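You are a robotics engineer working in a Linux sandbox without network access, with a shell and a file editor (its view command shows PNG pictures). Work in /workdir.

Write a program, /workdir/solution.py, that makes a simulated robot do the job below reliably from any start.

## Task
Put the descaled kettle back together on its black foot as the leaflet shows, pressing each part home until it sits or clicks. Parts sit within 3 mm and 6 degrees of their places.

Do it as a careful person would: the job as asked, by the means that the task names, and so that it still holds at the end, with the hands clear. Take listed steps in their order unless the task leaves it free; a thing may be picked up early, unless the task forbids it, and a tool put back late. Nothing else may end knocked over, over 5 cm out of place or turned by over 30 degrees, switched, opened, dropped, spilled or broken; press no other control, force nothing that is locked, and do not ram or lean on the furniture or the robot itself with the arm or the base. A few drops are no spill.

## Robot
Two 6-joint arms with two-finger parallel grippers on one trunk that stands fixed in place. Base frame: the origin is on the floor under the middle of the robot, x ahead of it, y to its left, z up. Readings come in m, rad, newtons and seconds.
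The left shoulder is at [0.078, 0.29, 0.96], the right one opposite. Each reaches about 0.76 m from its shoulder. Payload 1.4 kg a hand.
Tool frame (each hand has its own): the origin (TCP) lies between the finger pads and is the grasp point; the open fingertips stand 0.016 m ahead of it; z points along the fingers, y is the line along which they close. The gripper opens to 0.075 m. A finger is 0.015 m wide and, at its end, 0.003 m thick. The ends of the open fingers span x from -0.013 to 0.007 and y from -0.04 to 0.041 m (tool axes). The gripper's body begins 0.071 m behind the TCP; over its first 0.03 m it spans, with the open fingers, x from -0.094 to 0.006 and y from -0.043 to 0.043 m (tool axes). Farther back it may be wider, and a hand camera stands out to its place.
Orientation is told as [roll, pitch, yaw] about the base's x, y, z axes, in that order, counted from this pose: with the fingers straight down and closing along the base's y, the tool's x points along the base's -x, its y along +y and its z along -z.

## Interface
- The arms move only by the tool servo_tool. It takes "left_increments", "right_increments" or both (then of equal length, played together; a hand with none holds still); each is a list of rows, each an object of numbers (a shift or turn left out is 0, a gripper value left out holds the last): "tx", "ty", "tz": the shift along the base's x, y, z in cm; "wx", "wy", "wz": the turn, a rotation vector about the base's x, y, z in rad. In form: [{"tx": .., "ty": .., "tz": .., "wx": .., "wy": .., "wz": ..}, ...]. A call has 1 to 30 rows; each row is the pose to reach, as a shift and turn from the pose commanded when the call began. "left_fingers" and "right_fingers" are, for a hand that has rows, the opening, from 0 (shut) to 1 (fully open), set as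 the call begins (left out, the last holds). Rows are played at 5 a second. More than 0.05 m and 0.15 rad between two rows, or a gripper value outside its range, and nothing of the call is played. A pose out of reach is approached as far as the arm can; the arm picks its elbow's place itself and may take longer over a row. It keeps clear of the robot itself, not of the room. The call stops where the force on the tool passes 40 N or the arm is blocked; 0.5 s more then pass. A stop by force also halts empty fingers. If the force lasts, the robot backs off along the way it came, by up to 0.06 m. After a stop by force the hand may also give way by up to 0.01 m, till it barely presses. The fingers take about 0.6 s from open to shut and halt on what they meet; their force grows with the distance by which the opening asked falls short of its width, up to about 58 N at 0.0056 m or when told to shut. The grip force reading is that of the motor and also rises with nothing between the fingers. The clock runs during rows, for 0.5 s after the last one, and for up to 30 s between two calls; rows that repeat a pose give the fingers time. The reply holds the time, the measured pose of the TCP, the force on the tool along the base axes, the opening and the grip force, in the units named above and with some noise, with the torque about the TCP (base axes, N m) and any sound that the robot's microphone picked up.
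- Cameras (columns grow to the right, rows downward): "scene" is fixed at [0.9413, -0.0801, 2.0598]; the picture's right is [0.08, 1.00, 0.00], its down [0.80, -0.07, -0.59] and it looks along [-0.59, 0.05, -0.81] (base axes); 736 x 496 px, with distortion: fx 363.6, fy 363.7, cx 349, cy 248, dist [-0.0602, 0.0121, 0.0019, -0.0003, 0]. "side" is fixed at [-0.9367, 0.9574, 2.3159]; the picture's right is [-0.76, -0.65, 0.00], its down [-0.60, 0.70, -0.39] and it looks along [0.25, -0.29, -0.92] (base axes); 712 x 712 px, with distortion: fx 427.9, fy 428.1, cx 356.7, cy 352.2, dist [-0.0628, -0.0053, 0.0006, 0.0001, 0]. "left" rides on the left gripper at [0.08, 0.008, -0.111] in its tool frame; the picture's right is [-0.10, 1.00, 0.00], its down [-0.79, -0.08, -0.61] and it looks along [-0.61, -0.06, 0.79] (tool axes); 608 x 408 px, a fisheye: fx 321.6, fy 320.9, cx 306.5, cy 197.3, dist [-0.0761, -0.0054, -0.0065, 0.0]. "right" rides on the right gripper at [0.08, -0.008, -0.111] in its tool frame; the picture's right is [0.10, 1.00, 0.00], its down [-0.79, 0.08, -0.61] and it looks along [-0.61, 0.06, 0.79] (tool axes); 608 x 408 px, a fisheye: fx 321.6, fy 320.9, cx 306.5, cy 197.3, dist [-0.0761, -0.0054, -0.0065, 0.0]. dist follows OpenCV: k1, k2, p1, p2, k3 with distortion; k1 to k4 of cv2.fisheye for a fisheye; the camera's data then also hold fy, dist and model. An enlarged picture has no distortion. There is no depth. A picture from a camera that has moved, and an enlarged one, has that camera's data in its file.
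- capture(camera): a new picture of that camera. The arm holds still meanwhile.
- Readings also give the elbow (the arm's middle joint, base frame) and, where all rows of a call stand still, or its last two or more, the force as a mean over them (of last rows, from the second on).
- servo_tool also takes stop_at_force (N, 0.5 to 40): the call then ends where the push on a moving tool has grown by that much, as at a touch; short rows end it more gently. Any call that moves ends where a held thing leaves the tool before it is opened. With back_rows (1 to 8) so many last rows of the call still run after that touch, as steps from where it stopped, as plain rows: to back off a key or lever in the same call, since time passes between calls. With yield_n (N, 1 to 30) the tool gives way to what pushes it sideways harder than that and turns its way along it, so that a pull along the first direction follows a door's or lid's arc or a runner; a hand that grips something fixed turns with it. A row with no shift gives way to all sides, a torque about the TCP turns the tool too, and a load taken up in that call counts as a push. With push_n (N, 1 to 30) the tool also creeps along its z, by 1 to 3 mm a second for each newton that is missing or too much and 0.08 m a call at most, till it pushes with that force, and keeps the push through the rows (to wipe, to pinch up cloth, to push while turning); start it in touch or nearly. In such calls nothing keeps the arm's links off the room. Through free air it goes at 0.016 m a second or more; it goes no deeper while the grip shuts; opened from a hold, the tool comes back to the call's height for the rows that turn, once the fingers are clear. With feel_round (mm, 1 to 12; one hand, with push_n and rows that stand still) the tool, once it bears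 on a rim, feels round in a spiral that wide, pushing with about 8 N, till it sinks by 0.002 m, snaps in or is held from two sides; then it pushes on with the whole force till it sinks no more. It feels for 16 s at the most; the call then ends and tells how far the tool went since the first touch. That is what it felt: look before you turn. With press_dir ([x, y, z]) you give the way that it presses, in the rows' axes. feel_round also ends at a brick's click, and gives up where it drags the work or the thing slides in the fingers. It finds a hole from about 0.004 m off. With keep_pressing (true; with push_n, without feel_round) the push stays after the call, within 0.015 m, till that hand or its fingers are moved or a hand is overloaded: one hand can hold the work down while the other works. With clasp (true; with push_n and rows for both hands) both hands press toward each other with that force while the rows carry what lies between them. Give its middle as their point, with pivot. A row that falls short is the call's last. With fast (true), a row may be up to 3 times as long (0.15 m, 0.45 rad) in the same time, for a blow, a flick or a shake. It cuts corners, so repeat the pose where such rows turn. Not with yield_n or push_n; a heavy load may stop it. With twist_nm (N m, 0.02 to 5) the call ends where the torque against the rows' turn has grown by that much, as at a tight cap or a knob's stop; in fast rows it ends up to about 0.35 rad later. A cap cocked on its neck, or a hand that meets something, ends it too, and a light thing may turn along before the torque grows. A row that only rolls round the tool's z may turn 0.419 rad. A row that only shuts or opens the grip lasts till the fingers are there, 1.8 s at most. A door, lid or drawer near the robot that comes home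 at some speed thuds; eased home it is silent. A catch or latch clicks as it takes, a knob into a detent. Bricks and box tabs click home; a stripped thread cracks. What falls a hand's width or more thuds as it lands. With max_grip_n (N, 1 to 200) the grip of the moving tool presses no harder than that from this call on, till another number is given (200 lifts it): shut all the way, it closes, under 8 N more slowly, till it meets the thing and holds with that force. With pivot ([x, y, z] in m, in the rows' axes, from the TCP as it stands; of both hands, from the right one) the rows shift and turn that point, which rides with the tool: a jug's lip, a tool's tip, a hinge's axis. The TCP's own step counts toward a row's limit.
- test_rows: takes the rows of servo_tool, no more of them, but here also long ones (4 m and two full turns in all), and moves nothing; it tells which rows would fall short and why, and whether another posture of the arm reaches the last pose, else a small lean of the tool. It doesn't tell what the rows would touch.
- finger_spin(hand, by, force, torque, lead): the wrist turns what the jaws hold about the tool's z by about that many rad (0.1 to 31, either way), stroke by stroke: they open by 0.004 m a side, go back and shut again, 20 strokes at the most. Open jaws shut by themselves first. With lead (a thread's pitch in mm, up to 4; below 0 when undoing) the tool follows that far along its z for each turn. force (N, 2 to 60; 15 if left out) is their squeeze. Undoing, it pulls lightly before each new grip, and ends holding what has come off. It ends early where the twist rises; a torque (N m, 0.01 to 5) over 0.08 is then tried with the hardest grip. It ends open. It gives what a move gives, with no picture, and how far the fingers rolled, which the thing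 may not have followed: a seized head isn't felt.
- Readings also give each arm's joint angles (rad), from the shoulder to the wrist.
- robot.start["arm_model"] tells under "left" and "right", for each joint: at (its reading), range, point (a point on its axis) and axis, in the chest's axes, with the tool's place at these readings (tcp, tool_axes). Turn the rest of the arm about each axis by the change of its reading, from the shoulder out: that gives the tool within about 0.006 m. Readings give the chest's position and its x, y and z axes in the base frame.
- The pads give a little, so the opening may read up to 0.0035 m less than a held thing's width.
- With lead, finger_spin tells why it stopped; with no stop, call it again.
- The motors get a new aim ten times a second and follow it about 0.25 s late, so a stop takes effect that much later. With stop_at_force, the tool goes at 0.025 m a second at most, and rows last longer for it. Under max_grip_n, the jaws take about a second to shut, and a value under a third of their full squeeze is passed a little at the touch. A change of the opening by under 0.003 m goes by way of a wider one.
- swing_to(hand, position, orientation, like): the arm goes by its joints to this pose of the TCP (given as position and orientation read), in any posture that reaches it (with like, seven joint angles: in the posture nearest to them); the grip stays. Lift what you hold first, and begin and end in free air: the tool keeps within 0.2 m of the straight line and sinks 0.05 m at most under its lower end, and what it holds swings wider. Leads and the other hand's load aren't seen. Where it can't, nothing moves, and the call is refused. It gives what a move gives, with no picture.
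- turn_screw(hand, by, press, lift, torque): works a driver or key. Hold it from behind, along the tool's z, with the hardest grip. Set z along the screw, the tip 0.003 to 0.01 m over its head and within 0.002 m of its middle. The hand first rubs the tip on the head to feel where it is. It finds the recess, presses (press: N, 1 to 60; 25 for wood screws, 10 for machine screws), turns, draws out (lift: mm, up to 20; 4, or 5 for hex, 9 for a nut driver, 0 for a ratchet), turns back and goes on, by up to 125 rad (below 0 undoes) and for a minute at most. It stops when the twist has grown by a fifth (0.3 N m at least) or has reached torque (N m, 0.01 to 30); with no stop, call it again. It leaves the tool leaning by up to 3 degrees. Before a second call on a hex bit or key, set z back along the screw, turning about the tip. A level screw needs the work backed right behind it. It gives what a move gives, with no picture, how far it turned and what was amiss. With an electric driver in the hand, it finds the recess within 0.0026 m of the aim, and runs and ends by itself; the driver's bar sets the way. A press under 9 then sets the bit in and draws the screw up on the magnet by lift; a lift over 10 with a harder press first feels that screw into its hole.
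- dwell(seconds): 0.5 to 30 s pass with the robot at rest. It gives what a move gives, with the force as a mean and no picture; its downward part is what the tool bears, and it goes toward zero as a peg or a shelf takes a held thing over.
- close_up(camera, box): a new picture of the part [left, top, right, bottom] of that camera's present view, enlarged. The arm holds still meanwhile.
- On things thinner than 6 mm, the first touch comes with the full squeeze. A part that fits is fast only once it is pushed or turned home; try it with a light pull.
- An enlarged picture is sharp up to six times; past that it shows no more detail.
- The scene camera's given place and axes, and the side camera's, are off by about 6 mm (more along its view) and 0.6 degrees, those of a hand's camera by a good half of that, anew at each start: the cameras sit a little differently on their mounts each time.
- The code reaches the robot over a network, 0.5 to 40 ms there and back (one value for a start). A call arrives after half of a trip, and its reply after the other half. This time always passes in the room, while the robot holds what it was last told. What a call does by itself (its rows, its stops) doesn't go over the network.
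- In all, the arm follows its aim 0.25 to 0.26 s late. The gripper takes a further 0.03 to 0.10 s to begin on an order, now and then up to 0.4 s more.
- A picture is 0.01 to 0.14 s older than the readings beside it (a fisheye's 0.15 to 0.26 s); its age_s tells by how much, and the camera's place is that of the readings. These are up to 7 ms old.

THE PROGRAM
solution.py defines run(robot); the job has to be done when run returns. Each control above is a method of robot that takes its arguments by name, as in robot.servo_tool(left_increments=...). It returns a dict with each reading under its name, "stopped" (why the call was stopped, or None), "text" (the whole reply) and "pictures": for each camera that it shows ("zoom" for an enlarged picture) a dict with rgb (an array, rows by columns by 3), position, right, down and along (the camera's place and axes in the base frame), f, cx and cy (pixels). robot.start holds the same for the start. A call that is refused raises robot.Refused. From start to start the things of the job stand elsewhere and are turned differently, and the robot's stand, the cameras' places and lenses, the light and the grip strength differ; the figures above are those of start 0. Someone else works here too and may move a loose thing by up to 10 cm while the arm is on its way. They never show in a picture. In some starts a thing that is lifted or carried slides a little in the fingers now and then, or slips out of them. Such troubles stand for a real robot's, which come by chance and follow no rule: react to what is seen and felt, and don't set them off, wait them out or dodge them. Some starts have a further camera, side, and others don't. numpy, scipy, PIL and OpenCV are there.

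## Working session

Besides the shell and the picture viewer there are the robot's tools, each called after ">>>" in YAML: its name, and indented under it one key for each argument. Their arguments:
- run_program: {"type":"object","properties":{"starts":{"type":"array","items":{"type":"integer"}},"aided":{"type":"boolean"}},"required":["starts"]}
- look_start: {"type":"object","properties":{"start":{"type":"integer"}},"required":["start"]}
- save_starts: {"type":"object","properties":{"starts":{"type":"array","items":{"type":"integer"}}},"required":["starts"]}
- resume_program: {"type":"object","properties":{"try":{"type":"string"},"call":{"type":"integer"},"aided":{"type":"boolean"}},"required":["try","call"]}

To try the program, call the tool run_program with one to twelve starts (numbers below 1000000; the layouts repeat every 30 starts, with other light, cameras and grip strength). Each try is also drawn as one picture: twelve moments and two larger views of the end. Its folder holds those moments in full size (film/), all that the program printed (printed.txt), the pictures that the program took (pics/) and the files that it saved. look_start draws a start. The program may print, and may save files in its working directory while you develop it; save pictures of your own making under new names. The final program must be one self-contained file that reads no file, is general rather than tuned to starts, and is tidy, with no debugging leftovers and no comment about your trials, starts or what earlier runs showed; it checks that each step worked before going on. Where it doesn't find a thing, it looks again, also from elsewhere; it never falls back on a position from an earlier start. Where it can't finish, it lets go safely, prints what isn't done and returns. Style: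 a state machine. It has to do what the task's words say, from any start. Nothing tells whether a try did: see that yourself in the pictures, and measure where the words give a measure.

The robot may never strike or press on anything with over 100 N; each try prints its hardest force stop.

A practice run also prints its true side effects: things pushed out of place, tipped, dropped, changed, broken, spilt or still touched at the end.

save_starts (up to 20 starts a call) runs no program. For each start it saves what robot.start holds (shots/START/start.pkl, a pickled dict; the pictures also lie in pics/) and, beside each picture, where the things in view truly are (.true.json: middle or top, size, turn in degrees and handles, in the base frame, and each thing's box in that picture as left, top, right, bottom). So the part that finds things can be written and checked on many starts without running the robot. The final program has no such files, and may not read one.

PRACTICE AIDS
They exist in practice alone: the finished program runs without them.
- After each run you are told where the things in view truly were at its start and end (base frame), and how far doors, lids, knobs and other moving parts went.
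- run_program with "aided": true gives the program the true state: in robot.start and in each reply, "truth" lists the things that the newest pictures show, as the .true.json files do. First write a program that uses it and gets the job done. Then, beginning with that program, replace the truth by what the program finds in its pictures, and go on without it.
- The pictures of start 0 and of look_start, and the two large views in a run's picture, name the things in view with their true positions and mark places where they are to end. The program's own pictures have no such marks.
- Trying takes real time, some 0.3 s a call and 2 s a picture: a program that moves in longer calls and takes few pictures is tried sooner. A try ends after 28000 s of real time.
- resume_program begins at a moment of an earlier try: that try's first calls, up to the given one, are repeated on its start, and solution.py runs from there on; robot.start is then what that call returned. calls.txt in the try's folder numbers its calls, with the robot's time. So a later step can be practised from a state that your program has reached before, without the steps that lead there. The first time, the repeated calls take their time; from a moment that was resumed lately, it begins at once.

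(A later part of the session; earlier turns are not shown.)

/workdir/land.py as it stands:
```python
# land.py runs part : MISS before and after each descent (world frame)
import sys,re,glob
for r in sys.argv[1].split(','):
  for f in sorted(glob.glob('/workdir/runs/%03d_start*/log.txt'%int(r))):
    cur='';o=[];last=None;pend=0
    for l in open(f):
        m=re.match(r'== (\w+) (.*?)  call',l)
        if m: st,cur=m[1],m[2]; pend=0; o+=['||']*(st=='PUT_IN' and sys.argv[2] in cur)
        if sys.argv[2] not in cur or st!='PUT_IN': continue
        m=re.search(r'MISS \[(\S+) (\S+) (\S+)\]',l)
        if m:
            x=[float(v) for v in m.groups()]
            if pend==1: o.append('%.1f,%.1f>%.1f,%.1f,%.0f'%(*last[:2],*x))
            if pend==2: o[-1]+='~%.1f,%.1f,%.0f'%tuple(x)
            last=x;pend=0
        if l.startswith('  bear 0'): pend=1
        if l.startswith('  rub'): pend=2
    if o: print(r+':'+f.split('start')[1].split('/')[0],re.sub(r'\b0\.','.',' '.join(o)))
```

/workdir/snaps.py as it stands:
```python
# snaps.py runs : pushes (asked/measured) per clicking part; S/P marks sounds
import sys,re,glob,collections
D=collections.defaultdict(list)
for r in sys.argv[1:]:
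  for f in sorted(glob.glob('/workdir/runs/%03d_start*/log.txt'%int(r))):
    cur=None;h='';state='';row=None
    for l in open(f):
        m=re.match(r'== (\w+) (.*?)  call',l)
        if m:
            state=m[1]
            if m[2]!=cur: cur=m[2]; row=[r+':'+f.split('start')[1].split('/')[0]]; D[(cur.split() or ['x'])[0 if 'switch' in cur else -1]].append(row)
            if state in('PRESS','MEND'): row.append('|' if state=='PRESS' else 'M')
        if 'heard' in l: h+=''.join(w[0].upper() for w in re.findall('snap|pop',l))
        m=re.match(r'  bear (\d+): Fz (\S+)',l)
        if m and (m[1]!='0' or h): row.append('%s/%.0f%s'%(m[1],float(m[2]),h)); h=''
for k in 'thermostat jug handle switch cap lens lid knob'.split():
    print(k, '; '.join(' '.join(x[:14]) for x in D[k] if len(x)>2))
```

>>> run_program:
  starts: [10,11,12,13,14,15,16,17,18,19]
  aided: true

```text
start 10: the program ran to its end; ended at 1401 s after 643 calls; force stops 0; side effects: none; picture: runs/025_start10/film.png
truly, at the start (base frame, m): kettle foot middle [0.502, 0.055, 0.765], turned -171.0 degrees; control block middle [0.338, -0.028, 0.747], turned 83.0 degrees; heating plate middle [0.307, 0.161, 0.757], turned 59.0 degrees; seal ring middle [0.354, 0.415, 0.757], turned 18.0 degrees; limescale filter middle [0.234, 0.028, 0.744], turned 45.0 degrees; steam pipe middle [0.438, -0.165, 0.783], turned -90.0 degrees; water gauge middle [0.418, -0.225, 0.796], turned -90.0 degrees; thermostat middle [0.245, -0.041, 0.749], turned 140.0 degrees; thermostat middle [0.226, -0.332, 0.749], turned -83.0 degrees; steel jug middle [0.592, 0.442, 0.81], turned 23.0 degrees; kettle handle middle [0.326, -0.36, 0.761], turned 115.0 degrees; switch block middle [0.529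, -0.105, 0.75], turned -129.0 degrees; pilot lens middle [0.3, 0.068, 0.749], turned -161.0 degrees; rocker cap middle [0.364, -0.439, 0.748], turned -96.0 degrees; dished lid middle [0.512, -0.349, 0.763], turned 114.0 degrees; lid knob middle [0.245, -0.254, 0.756], turned 115.0 degrees
truly, at the end (base frame, m): kettle foot middle [0.396, 0.001, 0.765], turned 67.0 degrees; control block middle [0.374, 0.281, 0.755], turned 80.0 degrees; heating plate middle [0.307, 0.161, 0.757], turned 59.0 degrees; seal ring middle [0.354, 0.415, 0.757], turned 18.0 degrees; limescale filter middle [0.234, 0.028, 0.744], turned 45.0 degrees; steam pipe middle [0.438, -0.165, 0.783], turned -90.0 degrees; water gauge middle [0.452, -0.047, 0.843], turned -128.0 degrees; thermostat middle [0.245, -0.041, 0.749], turned 140.0 degrees; thermostat middle [0.226, -0.332, 0.749], turned -83.0 degrees; steel jug middle [0.408, -0.002, 0.84], turned 66.0 degrees; kettle handle middle [0.421, 0.057, 0.841], turned 67.0 degrees; switch block middle [0.422, 0.059, 0.902], turned 64.0 degrees; pilot lens middle [0.417, 0.047, 0.914], turned -137.0 degrees; rocker cap middle [0.426, 0.067, 0.913], turned 65.0 degrees; dished lid middle [0.388, -0.019, 0.91], turned -179.0 degrees; lid knob middle [0.245, -0.254, 0.756], turned 115.0 degrees
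!! 230 the right arm was stopped: stopped in row 7 (right hand): the held thing left the tool; the commanded pose is now the measured one < put_in bri
!! 248 the right arm cannot reach that far < take take settle glide line_to
!! 341 the switch block has slid in the fingers < take take _see_held _check_hold
!! 362 the right arm cannot reach that far < take take settle glide line_to
!! 462 the rocker cap has slid in the fingers < take take _see_held _check_hold
!! 468 the rocker cap has slid in the fingers < put_in bring _see _check_hold
!! 603 the fingers missed the lid < take take
TIME

start 11: the program ran to its end; ended at 1401 s after 615 calls; force stops 0; side effects: none; picture: runs/025_start11/film.png
truly, at the start (base frame, m): kettle foot middle [0.589, -0.063, 0.765], turned 67.0 degrees; control block middle [0.329, -0.568, 0.752], turned -157.0 degrees; heating plate middle [0.34, 0.038, 0.758], turned -76.0 degrees; seal ring middle [0.392, 0.218, 0.757], turned 88.0 degrees; limescale filter middle [0.369, -0.194, 0.744], turned 93.0 degrees; steam pipe middle [0.507, -0.303, 0.783], turned -89.0 degrees; water gauge middle [0.488, -0.364, 0.796], turned -89.0 degrees; thermostat middle [0.311, -0.102, 0.749], turned -62.0 degrees; thermostat middle [0.485, -0.429, 0.757], turned 86.0 degrees; steel jug middle [0.585, 0.275, 0.81], turned -159.0 degrees; kettle handle middle [0.413, -0.349, 0.761], turned 78.0 degrees; switch block middle [0.458, -0.079, 0.75], turned 142.0 degrees; pilot lens middle [0.325, -0.152, 0.749], turned -105.0 degrees; rocker cap middle [0.336, -0.397, 0.756], turned -116.0 degrees; dished lid middle [0.534, -0.57, 0.76], turned -108.0 degrees; lid knob middle [0.433, -0.216, 0.75], turned 94.0 degrees
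truly, at the end (base frame, m): kettle foot middle [0.394, -0.018, 0.765], turned 64.0 degrees; control block middle [0.329, -0.568, 0.752], turned -157.0 degrees; heating plate middle [0.537, -0.206, 0.753], turned 58.0 degrees; seal ring middle [0.392, 0.218, 0.757], turned 88.0 degrees; limescale filter middle [0.369, -0.194, 0.744], turned 93.0 degrees; steam pipe middle [0.507, -0.303, 0.783], turned -89.0 degrees; water gauge middle [0.448, -0.067, 0.843], turned -56.0 degrees; thermostat middle [0.311, -0.102, 0.749], turned -62.0 degrees; thermostat middle [0.485, -0.429, 0.757], turned 86.0 degrees; steel jug middle [0.405, -0.021, 0.84], turned 65.0 degrees; kettle handle middle [0.421, 0.038, 0.841], turned 65.0 degrees; switch block middle [0.422, 0.039, 0.902], turned 65.0 degrees; pilot lens middle [0.414, -0.114, 0.746], turned -67.0 degrees; rocker cap middle [0.426, 0.048, 0.913], turned -116.0 degrees; dished lid middle [0.534, -0.57, 0.76], turned -107.0 degrees; lid knob middle [0.433, -0.216, 0.75], turned 94.0 degrees
!! 279 the handle is not in its seat < press run <genexpr> _press <genexpr> _poke _see
!! 431 the rocker cap is not in its seat < press run <genexpr> _press <genexpr> _poke _see
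!! 484 the rocker cap is not in its seat < press run <genexpr> _press <genexpr> _poke _see
!! 505 the rocker cap has slid in the fingers < take take _see_held _check_hold
!! 510 the rocker cap has slid in the fingers < put_in bring _see _check_hold
!! 600 the pilot lens is not where it was thought to be < take take _see_around
!! 614 the pilot lens is not where it was thought to be < take take _see_around
TIME

start 12: the simulator could not run this start; take another

start 13: the program ran to its end; ended at 1405 s after 549 calls; force stops 0; side effects: none; picture: runs/025_start13/film.png
truly, at the start (base frame, m): kettle foot middle [0.484, 0.005, 0.765], turned 93.0 degrees; control block middle [0.391, -0.189, 0.747], turned 125.0 degrees; heating plate middle [0.335, 0.139, 0.761], turned -105.0 degrees; seal ring middle [0.543, 0.378, 0.756], turned -27.0 degrees; limescale filter middle [0.277, -0.047, 0.744], turned 118.0 degrees; steam pipe middle [0.438, -0.265, 0.783], turned -90.0 degrees; water gauge middle [0.418, -0.325, 0.796], turned -90.0 degrees; thermostat middle [0.552, -0.415, 0.757], turned -62.0 degrees; thermostat middle [0.519, -0.491, 0.757], turned -89.0 degrees; steel jug middle [0.593, 0.201, 0.809], turned -99.0 degrees; kettle handle middle [0.363, -0.294, 0.773], turned -51.0 degrees; switch block middle [0.386, -0.098, 0.75], turned -118.0 degrees; pilot lens middle [0.277, -0.119, 0.749], turned 130.0 degrees; rocker cap middle [0.409, -0.411, 0.756], turned 66.0 degrees; dished lid middle [0.404, -0.518, 0.761], turned -96.0 degrees; lid knob middle [0.26, -0.488, 0.758], turned 168.0 degrees
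truly, at the end (base frame, m): kettle foot middle [0.392, 0.004, 0.765], turned 68.0 degrees; control block middle [0.285, -0.19, 0.747], turned 120.0 degrees; heating plate middle [0.335, 0.139, 0.761], turned -105.0 degrees; seal ring middle [0.544, 0.378, 0.756], turned -27.0 degrees; limescale filter middle [0.501, -0.371, 0.752], turned -100.0 degrees; steam pipe middle [0.3, 0.362, 0.753], turned -146.0 degrees; water gauge middle [0.45, -0.042, 0.843], turned -112.0 degrees; thermostat middle [0.522, -0.493, 0.757], turned -90.0 degrees; steel jug middle [0.403, 0.002, 0.84], turned 68.0 degrees; kettle handle middle [0.377, -0.299, 0.761], turned -73.0 degrees; switch block middle [0.418, 0.272, 0.758], turned 60.0 degrees; pilot lens middle [0.277, -0.119, 0.749], turned 130.0 degrees; rocker cap middle [0.413, -0.412, 0.756], turned 66.0 degrees; dished lid middle [0.407, -0.519, 0.761], turned -97.0 degrees; lid knob middle [0.263, -0.488, 0.758], turned 168.0 degrees; teakettle parts board middle [0.417, -0.366, 0.762], turned -90.0 degrees
!! 277 the steam pipe has slid in the fingers < take take _see_held _check_hold
TIME

start 14: the program did not end by itself; ended at 115 s after 53 calls; force stops 0; side effects: none; picture: runs/025_start14/film.png
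truly, at the start (base frame, m): kettle foot middle [0.385, -0.037, 0.765], turned -76.0 degrees; control block middle [0.295, -0.191, 0.747], turned 81.0 degrees; heating plate middle [0.591, 0.017, 0.753], turned 125.0 degrees; seal ring middle [0.324, 0.249, 0.757], turned -20.0 degrees; limescale filter middle [0.288, -0.582, 0.744], turned -164.0 degrees; steam pipe middle [0.438, -0.265, 0.783], turned -90.0 degrees; water gauge middle [0.418, -0.325, 0.796], turned -90.0 degrees; thermostat middle [0.256, -0.349, 0.757], turned -12.0 degrees; thermostat middle [0.583, -0.23, 0.749], turned -45.0 degrees; steel jug middle [0.525, 0.241, 0.81], turned 162.0 degrees; kettle handle middle [0.253, -0.444, 0.76], turned -124.0 degrees; switch block middle [0.351, -0.559, 0.75], turned -6.0 degrees; pilot lens middle [0.391, -0.15, 0.749], turned 99.0 degrees; rocker cap middle [0.26, -0.091, 0.748], turned -72.0 degrees; dished lid middle [0.468, -0.527, 0.76], turned 66.0 degrees; lid knob middle [0.318, -0.336, 0.758], turned 39.0 degrees
truly, at the end (base frame, m): kettle foot middle [0.385, -0.037, 0.765], turned -76.0 degrees; control block middle [0.295, -0.191, 0.747], turned 81.0 degrees; heating plate middle [0.591, 0.017, 0.753], turned 125.0 degrees; seal ring middle [0.324, 0.249, 0.757], turned -20.0 degrees; limescale filter middle [0.288, -0.582, 0.744], turned -164.0 degrees; steam pipe middle [0.438, -0.265, 0.783], turned -90.0 degrees; water gauge middle [0.418, -0.325, 0.796], turned -90.0 degrees; thermostat middle [0.256, -0.349, 0.757], turned -12.0 degrees; thermostat middle [0.583, -0.23, 0.749], turned -45.0 degrees; steel jug middle [0.525, 0.241, 0.81], turned 162.0 degrees; kettle handle middle [0.253, -0.444, 0.76], turned -124.0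 degrees; switch block middle [0.351, -0.559, 0.75], turned -6.0 degrees; pilot lens middle [0.391, -0.15, 0.749], turned 99.0 degrees; rocker cap middle [0.26, -0.091, 0.748], turned -72.0 degrees; dished lid middle [0.468, -0.527, 0.76], turned 66.0 degrees; lid knob middle [0.318, -0.336, 0.758], turned 39.0 degrees

start 15: the simulator could not run this start; take another

start 16: the simulator could not run this start; take another

start 17: the program ran to its end; ended at 1374 s after 588 calls; force stops 0; side effects: none; picture: runs/025_start17/film.png
truly, at the start (base frame, m): kettle foot middle [0.546, -0.102, 0.765], turned 85.0 degrees; control block middle [0.376, -0.352, 0.755], turned 175.0 degrees; heating plate middle [0.495, 0.158, 0.761], turned -159.0 degrees; seal ring middle [0.331, 0.339, 0.757], turned 100.0 degrees; limescale filter middle [0.452, -0.058, 0.744], turned 156.0 degrees; steam pipe middle [0.488, -0.265, 0.783], turned -90.0 degrees; water gauge middle [0.468, -0.325, 0.796], turned -90.0 degrees; thermostat middle [0.343, -0.584, 0.749], turned -4.0 degrees; thermostat middle [0.413, -0.51, 0.749], turned -114.0 degrees; steel jug middle [0.668, 0.177, 0.806], turned 76.0 degrees; kettle handle middle [0.328, -0.207, 0.753], turned 115.0 degrees; switch block middle [0.312, -0.407, 0.758], turned -81.0 degrees; pilot lens middle [0.629, -0.312, 0.749], turned 158.0 degrees; rocker cap middle [0.318, -0.148, 0.748], turned 109.0 degrees; dished lid middle [0.564, -0.407, 0.763], turned -178.0 degrees; lid knob middle [0.442, -0.206, 0.75], turned -174.0 degrees
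truly, at the end (base frame, m): kettle foot middle [0.385, -0.003, 0.765], turned 66.0 degrees; control block middle [0.376, -0.352, 0.755], turned 175.0 degrees; heating plate middle [0.495, 0.158, 0.761], turned -159.0 degrees; seal ring middle [0.331, 0.339, 0.757], turned 100.0 degrees; limescale filter middle [0.427, -0.122, 0.744], turned -101.0 degrees; steam pipe middle [0.488, -0.265, 0.783], turned -90.0 degrees; water gauge middle [0.44, -0.05, 0.843], turned -84.0 degrees; thermostat middle [0.343, -0.584, 0.749], turned -4.0 degrees; thermostat middle [0.413, -0.51, 0.749], turned -114.0 degrees; steel jug middle [0.396, -0.005, 0.84], turned 66.0 degrees; kettle handle middle [0.41, 0.054, 0.841], turned 67.0 degrees; switch block middle [0.411, 0.056, 0.902], turned 68.0 degrees; pilot lens middle [0.406, 0.044, 0.914], turned -145.0 degrees; rocker cap middle [0.414, 0.064, 0.913], turned 70.0 degrees; dished lid middle [0.376, -0.022, 0.91], turned -112.0 degrees; lid knob middle [0.376, -0.022, 0.922], turned 55.0 degrees
!! 359 the rocker cap does not go home < press
!! 406 the pilot lens is not where it was thought to be < take take _see_held
!! 572 the knob does not go home < press
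Not done: control block, first thermostat, second thermostat, heating plate, seal ring, steam pipe, limescale filter.

start 18: the simulator could not run this start; take another

start 19: the program ran to its end; ended at 803 s after 588 calls; force stops 0; side effects: none; picture: runs/025_start19/film.png
truly, at the start (base frame, m): kettle foot middle [0.487, -0.09, 0.765], turned 4.0 degrees; control block middle [0.427, -0.579, 0.747], turned -148.0 degrees; heating plate middle [0.411, 0.075, 0.759], turned 167.0 degrees; seal ring middle [0.433, 0.263, 0.757], turned -130.0 degrees; limescale filter middle [0.542, -0.478, 0.752], turned -171.0 degrees; steam pipe middle [0.538, -0.265, 0.783], turned -90.0 degrees; water gauge middle [0.518, -0.325, 0.796], turned -90.0 degrees; thermostat middle [0.642, -0.196, 0.749], turned 19.0 degrees; thermostat middle [0.319, -0.058, 0.749], turned -168.0 degrees; steel jug middle [0.619, 0.141, 0.81], turned -174.0 degrees; kettle handle middle [0.431, -0.332, 0.769], turned 68.0 degrees; switch block middle [0.468, -0.421, 0.758], turned -41.0 degrees; pilot lens middle [0.371, -0.044, 0.749], turned -58.0 degrees; rocker cap middle [0.346, -0.365, 0.748], turned 78.0 degrees; dished lid middle [0.631, -0.461, 0.763], turned -176.0 degrees; lid knob middle [0.616, -0.102, 0.75], turned -30.0 degrees
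truly, at the end (base frame, m): kettle foot middle [0.412, 0.0, 0.765], turned 68.0 degrees; control block middle [0.427, -0.579, 0.747], turned -148.0 degrees; heating plate middle [0.525, 0.164, 0.761], turned -136.0 degrees; seal ring middle [0.433, 0.263, 0.757], turned -130.0 degrees; limescale filter middle [0.542, -0.478, 0.752], turned -171.0 degrees; steam pipe middle [0.538, -0.265, 0.783], turned -90.0 degrees; water gauge middle [0.518, -0.325, 0.796], turned -90.0 degrees; thermostat middle [0.642, -0.196, 0.749], turned 19.0 degrees; thermostat middle [0.319, -0.058, 0.749], turned -168.0 degrees; steel jug middle [0.73, 0.111, 0.808], turned 148.0 degrees; kettle handle middle [0.431, -0.332, 0.769], turned 68.0 degrees; switch block middle [0.468, -0.421, 0.758], turned -41.0 degrees; pilot lens middle [0.36, -0.164, 0.749], turned 144.0 degrees; rocker cap middle [0.346, -0.365, 0.748], turned 78.0 degrees; dished lid middle [0.631, -0.461, 0.763], turned -176.0 degrees; lid knob middle [0.616, -0.102, 0.75], turned -30.0 degrees
!! 144 the jug is not where it was thought to be < take take _see_held check_grip
!! 176 the jug is not where it was thought to be < take take _see_held check_grip
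!! 401 the jug can be neither taken nor shoved < nudge nudge
!! 418 the jug can be neither taken nor shoved < nudge nudge
!! 435 the jug can be neither taken nor shoved < nudge nudge
!! 452 the jug can be neither taken nor shoved < nudge nudge
!! 469 the jug can be neither taken nor shoved < nudge nudge
!! 486 the jug can be neither taken nor shoved < nudge nudge
!! 503 the jug can be neither taken nor shoved < nudge nudge
!! 520 the jug can be neither taken nor shoved < nudge nudge
!! 537 the jug can be neither taken nor shoved < nudge nudge
!! 554 the jug can be neither taken nor shoved < nudge nudge
!! 571 the jug can be neither taken nor shoved < nudge nudge
!! 588 the jug can be neither taken nor shoved < nudge nudge
Not done: jug, water gauge, handle, switch block, rocker cap, pilot lens, lid, knob, control block, first thermostat, second thermostat, heating plate, seal ring, steam pipe, limescale filter.
```

```bash
cd /workdir; dmesg 2>/dev/null | grep -i "oom\|killed" | tail -8 | cut -c1-220; for s in 12 14 15 16 18; do ls runs/025_start$s 2>/dev/null | head -3 | tr '\n' ' '; tail -2 runs/025_start$s/log.txt | cut -c1-200; done; python3 st.py 25 2>&1| cut -c1-260; python3 snaps.py 25; for p in handle gauge switch cap lens; do python3 land.py 25 $p | cut -c1-250 | tr '\n' ' '; echo; done
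```

```text
log.txt look_0057.pkl pics == CHOOSE foot  call 57  t 113 cpu 24
  table foot 75/75 jug 62/63 hand 64/65 swit 71/71 cap 77/77 lens 57/54 lid 70/71 knob 90/89 bloc 44/42 ther 61/61 ther 25/16 plat 85/50 seal 85/50 filt 76/50
calls.txt film film.png == CHOOSE foot  call 50  t 94 cpu 26
  table foot 73/50 jug 76/50 cap 74/50 lens 93/50 bloc 55/50 ther 80/50 ther 59/50 plat 78/50 seal 94/50
log.txt pics printed.txt == CHOOSE foot  call 55  t 94 cpu 15
  table foot 79/50 jug 58/50 hand 77/50 swit 83/50 cap 89/50 lens 63/50 lid 76/50 knob 98/50 bloc 42/50 ther 57/50 ther 60/50 plat 84/50 seal 77/50 filt 86/50
log.txt pics printed.txt   search handle 1 0.44 (array([ 0.6 , -0.26,  0.76]), array([-0.24, -0.97, -0.07])) call 11
  search jug 15 0.51 (array([0.6 , 0.31, 0.75]), array([-0., -0.,  1.])) call 51
log.txt pics printed.txt   search second thermostat 1 0.46 (array([ 0.54, -0.27,  0.75]), array([ 0., -0.,  1.])) call 12
  search second thermostat 15 0.51 (array([ 0.54, -0.27,  0.75]), array([ 0.01, -0.  ,  1.  ])) call 52
10 foo:152m2 jug:68S gau:80 han:245m4S swi:338m6p1S cap:178m3p4S len:130p1S lid:0m2
11 foo:220m3 jug:77S gau:82 han:287m3e3p1S swi:94p1S cap:413m5e5p7SPPSPSPS len:0m2S
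12 foo:0
13 foo:277m3 jug:144m2S gau:97 han:0m3
14 foo:0
15 foo:0
16 
17 foo:143m2 jug:72S gau:92 han:178m2p1S swi:85p1S cap:240p7PSS len:160m2p1S lid:102p1S kno:170p5S ins:0
18 
19 foo:195m3 jug:0m3
thermostat 
jug 25:10 3/6S |; 25:11 3/2S |; 25:13 1/3 3/3S |; 25:17 3/4S |
handle 25:10 1/4 0/-0S |; 25:11 1/2 | | 4/8S; 25:13 1/3 1/6; 25:17 1/3 | 4/7S
switch 25:10 1/6 1/6 1/3 | 4/3S; 25:11 | 4/8S; 25:17 | 4/5S
cap 25:10 | 8/13 7/9 10/11S 12/15; 25:11 | 8/15 | 8/11 | 8/12 7/10SPP 10/14S 12/16PS 16/18P; 25:17 | 8/11 7/9 10/12 12/17P 16/20 M 4/6S | 8/12 7/12S
lens 25:10 | 4/4S; 25:11 M 4/4S 6/8S; 25:17 | 4/6S
lid 25:17 | 8/11
knob 25:17 0/1S 1/2 | 5/7S 8/8 10/17 14/18 | 5/2
25:10 || || .4,-.0>.2,.4,10~-1.1,.3,-0 25:11 || .5,-.1>-.9,-.3,3 || .3,.4>.3,-.1,10~-1.2,-.1,2 25:17 || .3,-.1>.3,-.9,10~-1.1,-.2,4 
25:10 || .2,-.0>-1.0,-.9,17 25:11 || -.0,-.2>-.3,.0,20 25:13 || .1,-.3>-.6,-.5,19 25:17 || .1,-.5>-.1,.5,24~-.2,-.8,18 
25:10 || -.4,.3>.5,-.8,8~.4,.5,3 25:11 || .5,.0>-.3,.1,3 25:17 || .2,-.3>.1,.8,4 
25:10 || || .2,-.3>-.1,.8,4 25:11 || .1,.1>-.1,.8,5 || .2,-.1>-.0,.8,7~.5,.1,1 || || -.5,.1>-.2,-.2,4 25:17 || -.1,-.4>.2,1.0,4 
25:10 || -.0,.4>.4,-.9,4 25:17 || -.0,.2>.2,.2,3 
```

```bash
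cd /workdir && cat src/i_survey.py | sed -n 1,226p
```

```text
# ------------------------------------------------------------------ survey

def stitch(tiles):
    """One picture's data from enlarged tiles of the same camera."""
    focal = min(tile["f"] for tile in tiles)
    lenses = [Lens(tile) for tile in tiles]
    low = np.min([-lens.centre * focal / lens.focal for lens in lenses], axis=0)
    size = np.max([(lens.size - lens.centre) * focal / lens.focal - low for lens in lenses], axis=0).astype(int)
    rgb = np.zeros((size[1], size[0], 3), np.uint8)
    for tile, lens in zip(tiles, lenses):
        warp = np.column_stack([np.diag(focal / lens.focal), -lens.centre * focal / lens.focal - low])
        cv2.warpAffine(np.ascontiguousarray(tile["rgb"], np.uint8), warp, rgb.shape[1::-1], rgb, cv2.INTER_LINEAR, cv2.BORDER_TRANSPARENT)
    return {"rgb": rgb, "f": focal, "cx": -low[0], "cy": -low[1]}


def still(picture, bodies):
    """Pin a picture to its camera's present pose, with the bodies that now may be in its way."""
    camera = Frame(picture.frame.T)
    picture.frame, picture.shade = camera, 0.0
    picture.blinds = [Frame(inv(camera.T) @ body.T, camera, shape=body.shape) for body in bodies]
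    return picture


class Calibration:
    """Pictures from one hand, and the errors of the arm and of the camera's mount that they reveal."""

    SLOP = doubt(0.6, 0.08)

    def __init__(self, arm):
        self.arm, self.mount = arm, arm.camera.local
        self.prior = linalg.block_diag(np.diag(Arm.DOUBTS ** 2), arm.camera.covariance)
        self.values, self.covariance = np.zeros(len(self.prior)), self.prior
        self.views = []

    def camera(self, joints, values):
        return self.arm.pose_with(joints, values[:-6]) @ nudged(self.mount, values[-6:])

    def expect(self, joints):
        """The camera's pose by the present values, and how it changes with them."""
        T = self.camera(joints, self.values)
        return T, np.array([offset(T, self.camera(joints, self.values + step)) for step in np.eye(len(self.values)) * 1e-4]).T / 1e-4

    def add(self, picture, joints, bodies):
        """Find where a picture was taken from, going by bodies whose places are known."""
        T, A = self.expect(joints)
        camera = picture.frame
        camera.local, camera.covariance = T, A @ self.covariance @ A.T + doubt(3, 0.5)
        sizes = np.sqrt(np.diag(camera.covariance))
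        bodies, edges, guesses = [body for body in bodies if picture.faces(body)], EdgeMap(picture, 1), []
        outline = outline_of(picture, bodies, bodies, 6) if bodies else [()]
        if len(outline[0]) < 60:
            return False
        for roll in np.arange(-round(sizes[5] / 0.009), round(sizes[5] / 0.009) + 1) * 0.025:
            camera.local = nudged(T, np.r_[0, 0, 0, 0, 0, roll])
            shift, worth = edges.slide(*outline, 3 * picture.lens.focal[0] * math.hypot(sizes[3:5].max(), sizes[:2].max() / 0.25))
            middle = picture.pixels(outline[0]).mean(0)
            guesses.append((worth, turned(camera.T, swing(picture.rays(middle + shift), picture.rays(middle)), picture.eye)))
        camera.local = max(guesses, key=lambda guess: guess[0])[1]
        matches, _ = fit([picture], bodies, bodies, [camera], (9, 6, 4, 2.5), [T], 8)
        if score(matches) < 0.28:
            return False
        gain = self.covariance @ A.T @ np.linalg.inv(camera.covariance)
        self.values, self.covariance = self.values + gain @ offset(T, camera.T), self.covariance - gain @ A @ self.covariance
        self.views.append((picture, joints))
        return True

    def linearise(self):
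        """The cameras' poses and their joint covariance as known before any picture."""
        poses, slopes = zip(*[self.expect(joints) for _, joints in self.views])
        A = np.vstack(slopes)
        covariance = A @ self.prior @ A.T + np.kron(np.eye(len(poses)), self.SLOP)
        return poses, A, covariance

    def conclude(self):
        """Hand the errors that explain the cameras' fitted poses to the arm."""
        for _ in range(2):
            poses, A, covariance = self.linearise()
            seen = np.concatenate([offset(T, picture.frame.T) for T, (picture, _) in zip(poses, self.views)])
            self.values = self.prior @ A.T @ np.linalg.solve(covariance, seen + A @ self.values)
        self.arm.errors, self.arm.camera.local = self.values[:-6], nudged(self.mount, self.values[-6:])
        self.arm.note(self.arm.reply)


class Survey:
    """Finds the boards and the parts, and measures the arms against them."""

    # Tool poses from which a hand's camera sees its half of the table: x, y, z, yaw, pitch, lean.
    TOUR = [(0.27, 0.30, 0.98, 0, 4, 0), (0.34, 0.38, 0.94, -45, 0, -15), (0.46, 0.38, 0.93, -85, 20, 0),
            (0.55, 0.32, 0.93, -108, 32, 0), (0.46, 0.14, 0.93, 85, 18, 0), (0.34, 0.10, 0.93, 45, 0, 15),
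            (0.28, 0.14, 0.94, -20, -8, 0)]
    # Large and plainly coloured parts are looked for first, so that they cannot be taken for the others.
    ORDER = "gauge pipe seal jug lid foot plate handle knob cap thermostat lens filter block switch".split()
    SURE, LIKELY = 0.52, 0.42

    def __init__(self, bench):
        self.bench = bench
        self.scene = Frame(given_pose(bench.robot.start["pictures"]["scene"]), None, doubt(6, 0.6))

    def overview(self, detail=1.4):
        """A picture of the whole work zone from the fixed camera, enlarged to so many pixels to the millimetre."""
        robot = self.bench.robot
        lens = Lens(robot.start["pictures"]["scene"])
        zone = np.array(list(itertools.product(*(np.arange(*span, 0.03) for span in ZONE), (TABLE_TOP, TABLE_TOP + 0.1))))
        pixels = np.clip(lens.pixels(carry(inv(self.scene.T), zone)), 0, lens.size - 1)
        size = lens.size / np.clip(detail / MM * norm(self.scene.T[:3, 3] - zone.mean(0)) / lens.focal[0], 1.2, 6)
        tiles = []
        for cell in np.unique((pixels - pixels.min(0)) // (size - 8), axis=0):
            low = np.clip(pixels.min(0) + cell * (size - 8) - 4, 0, lens.size - 1 - size)
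            tiles.append(robot.close_up(camera="scene", box=[int(value) for value in (*low, *(low + size))])["pictures"]["zoom"])
        picture = Picture(stitch(tiles), self.scene, np.ones(3))
        picture.white = table_colour([picture])
        return still(picture, [piece for arm in self.bench.arms for piece in arm.hand])

    def tour(self, arm):
        """Pictures of the table from one hand, each with the joint angles at which it was taken."""
        views = []
        for stop in self.TOUR:
            arm.sweep([arm.posture(*stop)], WIDEST)
            views.append((still(arm.picture(), arm.hand), arm.q - arm.errors[6:]))
        arm.white = table_colour([picture for picture, _ in views])
        for picture, _ in views:
            picture.white = arm.white
        return views

    @staticmethod
    def measure_mount(arm):
        """Find how the camera sits on the hand, from where it sees the fingers at two openings."""
        camera, given = arm.camera, arm.camera.local
        for width in (0.07, 0.012):
            arm.set_fingers(width)
            picture = arm.picture(carry(arm.tool.T, [(x, y, z) for x, z in ((-14, 22), (8, -40)) for y in (-45, 45)] * np.array(MM)))
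            prior = camera.local
            if prior is given:
                outline = outline_of(picture, arm.fingers, arm.hand, 4)
                shift, _ = EdgeMap(picture, 1).slide(*outline, 11 * MM * picture.scale(arm.tool.T[:3, 3]))
                tips = arm.tool.T[:3, 3]
                seen = picture.eye + picture.rays(picture.pixels(tips) + shift) * norm(tips - picture.eye)
                camera.hang(arm.tool, shifted(camera.T, tips - seen))
            _, covariance = fit([picture], arm.fingers, arm.hand, [camera], (3, 2, 1.2, 0.8), [prior])
            camera.covariance = covariance + doubt(0.15, 0.02)

    def adjust(self, overview, calibrations, reaches):
        """Fit all cameras and all known bodies at once."""
        bench = self.bench
        pictures, priors, blocks = [overview], [self.scene.T], [self.scene.covariance]
        means = [np.zeros(6)]
        for calibration in calibrations:
            poses, A, covariance = calibration.linearise()
            pictures += [picture for picture, _ in calibration.views]
            priors += poses
            means.append(-A @ calibration.values)
            blocks.append(covariance)
        bodies = bench.fixtures
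        priors += [upright(*board.T[:2, 3], TABLE_TOP, heading(board.T)) for board in bench.boards] + [part.T for part in bench.known]
        blocks += [doubt((20, 20, 0.05), (0.02, 0.02, 4))] * 2 + [doubt(8, 6)] * len(bench.known)
        fit(pictures, bodies, bodies, [picture.frame for picture in pictures] + bodies, reaches, priors, 8,
            linalg.block_diag(*blocks), np.concatenate(means + [np.zeros(6 * len(bodies))]))
        for calibration in calibrations:
            calibration.conclude()
        return pictures

    def search(self, part, scans, count, every_rest):
        """Look for a part in each scan, and try what turns up against all the pictures."""
        bench, pictures, best = self.bench, [scan.picture for scan in scans], (0.0, None)
        holder = HOLDERS.get(part.kind.name)

        def guesses():
            if holder:
                yield bench.rack.T @ upright(*np.array([*holder[:2], BOARD[2]]) * MM)
            for rests, scan in itertools.product([part.kind.usual_rests] + [part.kind.rests] * every_rest, scans):
                yield from [T for _, T in scan.find(part.kind, rests, count)[:2]]

        for T in guesses():
            body = Frame(T, None, doubt(3, 4), part.shape)
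            fit(pictures, [body], bench.fixtures, [body], (4, 2.5, 1.5, 1), spacing=3)
            if bench.in_zone(body.middle):
                best = max(best, (verdict(pictures, body, bench.fixtures), body.T), key=lambda result: result[0])
            if best[0] > self.SURE:
                break
        return best

    def in_order(self):
        return sorted([part for part in self.bench.parts if not part.known], key=lambda part: self.ORDER.index(part.kind.name))

    def gather(self, scans, needed, count, every_rest=False):
        for part in self.in_order():
            worth, T = self.search(part, scans, count, every_rest)
            if worth > needed:
                part.hang(None, T)
                part.known = True
                settle_twins([scan.picture for scan in scans], part, self.bench.fixtures)

    def run(self):
        bench = self.bench
        for arm in bench.arms:
            arm.sweep([arm.parked])
        overview = self.overview()
        scan = Scan(bench, overview)
        for board, side in zip(bench.boards, (-1, 1)):
            scan.find_board(board, side)
        self.adjust(overview, [], (5, 3, 2))
        self.gather([Scan(bench, overview)], self.SURE, 6)
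        calibrations = []
        for arm in bench.arms:
            views = self.tour(arm)
            self.measure_mount(arm)
            arm.sweep([arm.parked])
            calibration = Calibration(arm)
            for _ in range(2):
                views = [view for view in views if not calibration.add(*view, bench.fixtures)]
            if len(calibration.views) < 3:
                raise Setback(f"the {arm.name} hand's pictures do not agree with the overview")
            calibrations.append(calibration)
        self.adjust(overview, calibrations, (6, 4, 3))
        pictures = self.adjust(overview, calibrations, (2, 1.5))
        self.scene.local = overview.frame.T
        for part in bench.known:
            part.known = verdict(pictures, part, bench.fixtures) > self.LIKELY
        if self.in_order():
            scans = [Scan(bench, picture) for picture in pictures]
            self.gather(scans, self.SURE, 3)
            self.gather(scans, self.LIKELY, 3, every_rest=True)
        for part in bench.known:
            part.last_sight = part.middle, min(verdict([overview], part, bench.fixtures), 0.5)
```

```bash
cd /workdir && ls runs/025_start13/pics | head -80 | tr '\n' ' '; cat runs/025_start13/pics/$(ls runs/025_start13/pics | grep "zoom.json" | head -1); echo; sed -n 1,60p runs/025_start13/calls.txt | cut -c1-60 | awk '{print $1,$2,$3,$4}' | tr '\n' ';' | cut -c1-600; grep -n "class EdgeMap" -A62 src/e_fit.py; cat src/b_camera.py | sed -n 1,54p | head -5; grep -n "class Picture" -A42 src/e_fit.py
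```

```text
000_left.json 000_left.png 000_right.json 000_right.png 000_scene.json 000_scene.png 000_side.json 000_side.png 004_zoom.json 004_zoom.png 005_zoom.json 005_zoom.png 006_zoom.json 006_zoom.png 007_zoom.json 007_zoom.png 008_zoom.json 008_zoom.png 009_zoom.json 009_zoom.png 010_zoom.json 010_zoom.png 011_zoom.json 011_zoom.png 012_zoom.json 012_zoom.png 013_zoom.json 013_zoom.png 014_zoom.json 014_zoom.png 017_left.json 017_left.png 019_left.json 019_left.png 022_left.json 022_left.png 024_left.json 024_left.png 028_left.json 028_left.png 031_left.json 031_left.png 033_left.json 033_left.png 036_zoom.json 036_zoom.png 038_zoom.json 038_zoom.png 042_right.json 042_right.png 045_right.json 045_right.png 047_right.json 047_right.png 050_right.json 050_right.png 054_right.json 054_right.png 057_right.json 057_right.png 059_right.json 059_right.png 062_zoom.json 062_zoom.png 064_zoom.json 064_zoom.png 067_zoom.json 067_zoom.png 069_zoom.json 069_zoom.png 075_left.json 075_left.png 076_zoom.json 076_zoom.png 083_zoom.json 083_zoom.png 094_zoom.json 094_zoom.png 100_zoom.json 100_zoom.png {"position": [0.7557, 0.9224, 1.8959], "right": [-0.7004, 0.7137, 0.0], "down": [0.5171, 0.5074, -0.6893], "along": [-0.492, -0.4828, -0.7245], "f": 1962.6, "cx": 1512.3, "cy": 480.5, "age_s": 0.099}
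1 5.7 s servo_tool;2 9.4 s servo_tool;3 9.4 s close_up;4 9.5 s close_up;5 9.5 s close_up;6 9.5 s close_up;7 9.5 s close_up;8 9.5 s close_up;9 9.5 s close_up;10 9.6 s close_up;11 9.6 s close_up;12 9.6 s close_up;13 9.6 s close_up;14 19.3 s servo_tool;15 19.3 s capture;16 23.0 s servo_tool;17 23.0 s capture;18 26.7 s servo_tool;19 26.8 s capture;20 29.3 s servo_tool;21 29.3 s capture;22 35.8 s servo_tool;23 40.1 s servo_tool;24 40.1 s capture;25 43.9 s servo_tool;26 43.9 s capture;27 48.4 s servo_tool;28 48.4 s capture;29 49.3 s servo_tool;30 49.3 s close_up;31 50.9 s servo_tool;32 50.9 s close_
243:class EdgeMap:
244-    """How strongly a picture shows edges of each direction, for sliding outlines across it."""
245-
246-    BINS = 8
247-
248-    def __init__(self, picture, level):
249-        self.picture, self.stride = picture, 2 ** level
250-        image = picture.levels[level].astype(np.float32)
251-        grey = image.mean(2, keepdims=True)
252-        image = grey + 1.7 * (image - grey)
253-        dx, dy = (cv2.Sobel(image, cv2.CV_32F, *order) / 4 for order in ((1, 0), (0, 1)))
254-        xx, yy, xy = (dx * dx).mean(2), (dy * dy).mean(2), (dx * dy).mean(2)
255-        strength = (xx + yy) / (xx + yy + (3 + 0.1 * grey[..., 0]) ** 2)
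256-        angle = np.arctan2(2 * xy, xx - yy)
257-        self.maps = np.stack([cv2.GaussianBlur(strength * (np.maximum(np.cos(angle - 2 * math.pi * b / self.BINS), 0) ** 2 - 0.15),
258-                                               (0, 0), 0.7) for b in range(self.BINS)]).astype(np.float32)
259-        self.maps[:, [0, -1]] = self.maps[:, :, [0, -1]] = 0
260-
261-    def _directions(self, points, tangents, weights):
262-        pixels = self.picture.pixels(points)
263-        along = self.picture.pixels(points + tangents * 1e-5) - pixels
264-        weights = weights * np.linalg.norm(along, axis=1)
265-        bins = np.round(np.arctan2(along[:, 0], -along[:, 1]) / math.pi * self.BINS).astype(int) % self.BINS
266-        return pixels, bins, (weights / (weights.sum() + 1e-15)).astype(np.float32)
267-
268-    def agreement(self, points, tangents, weights, shifts):
269-        """How well edge points agree after each of some shifts in space."""
270-        _, bins, weights = self._directions(points, tangents, weights)
271-        cells = np.round(self.picture.pixels(points + shifts[:, None]) / self.stride)
272-        columns, rows = np.moveaxis(np.clip(cells, 0, np.array(self.maps.shape[:0:-1]) - 1).astype(int), -1, 0)
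273-        return self.maps[bins, rows, columns] @ weights
274-
275-    def slide(self, points, tangents, weights, reach):
276-        """The shift in pixels, within the reach, at which edge points agree best, and how well."""
277-        pixels, bins, weights = self._directions(points, tangents, weights)
278-        steps = np.arange(-math.ceil(reach / self.stride), math.ceil(reach / self.stride) + 1)
279-        _, height, width = self.maps.shape
280-        columns, rows = (np.clip(np.round(pixels[:, k, None] / self.stride).astype(int) + steps, 0, size - 1)
281-                         for k, size in enumerate((width, height)))
282-        cells = ((bins[:, None] * height + rows) * width)[:, :, None] + columns[:, None]
283-        total = np.tensordot(weights, self.maps.ravel().take(cells), 1)
284-        row, column = np.unravel_index(total.argmax(), total.shape)
285-        return np.array([steps[column], steps[row]]) * self.stride, float(total[row, column])
286-
287-
288-def outline_of(picture, bodies, screens, spacing):
289-    """Visible edge points of some bodies, about so many pixels apart, with tangents and weights."""
290-    rows = []
291-    for body in bodies:
292-        T, shape = body.T, body.shape
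293-        index, points, _, outline = shape.edges_from(carry(inv(T), picture.eye), spacing / picture.scale(body.middle))
294-        points = carry(T, points)
295-        weights = np.where(outline | (shape.kind[index] == Shape.MARK), 1, 0.3)
296-        row = np.column_stack([points, shape.tangent[index] @ T[:3, :3].T, weights])
297-        rows.append(row if screens is None else row[picture.open_to(points, [s for s in screens if s is not body])])
298-    rows = np.vstack(rows)
299-    return rows[:, :3], rows[:, 3:6], rows[:, 6]


# ----------------------------------------------------------------- cameras

class Lens:
48:class Picture:
49-    def __init__(self, data, frame, white):
50-        self.lens, self.frame, self.white = Lens(data), frame, np.asarray(white, np.float32)
51-        self.levels = [np.ascontiguousarray(data["rgb"], np.uint8)]
52-        for _ in range(4):
53-            self.levels.append(cv2.pyrDown(self.levels[-1]))
54-        self.axis, *corners = self.lens.rays(self.lens.size * np.array([(0.5, 0.5), (0, 0), (0, 1), (1, 0), (1, 1)]))
55-        self.spread = math.acos(min(corners @ self.axis))
56-        self.blinds, self.shade, self.edge_maps = [], 0.0, {}
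57-
58-    @property
59-    def eye(self):
60-        return self.frame.T[:3, 3]
61-
62-    def pixels(self, points):
63-        return self.lens.pixels(carry(inv(self.frame.T), points))
64-
65-    def rays(self, pixels):
66-        return self.lens.rays(pixels) @ self.frame.T[:3, :3].T
67-
68-    def holds(self, pixels, border=3):
69-        inside = ((pixels > border) & (pixels < self.lens.size - 1 - border)).all(-1)
70-        if self.lens.model == "fisheye":
71-            inside &= np.linalg.norm(pixels - self.lens.centre, axis=-1) < 0.49 * self.lens.size[0]
72-        return inside
73-
74-    def scale(self, point):
75-        """Pixels to the metre at a point."""
76-        return self.lens.focal[0] / norm(point - self.eye)
77-
78-    def edges(self, point, detail):
79-        """The edge map whose cells are about as large as some detail at a point."""
80-        level = int(np.clip(math.log2(detail * self.scale(point)), 0, 4))
81-        if level not in self.edge_maps:
82-            self.edge_maps[level] = EdgeMap(self, level)
83-        return self.edge_maps[level]
84-
85-    def faces(self, body):
86-        """Whether any of a body may lie in the picture."""
87-        middle = carry(inv(self.frame.T), body.middle)
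88-        return (norm(middle) < body.shape.radius
89-                or math.acos(unit(middle) @ self.axis) < self.spread + math.asin(body.shape.radius / norm(middle)))
90-
```

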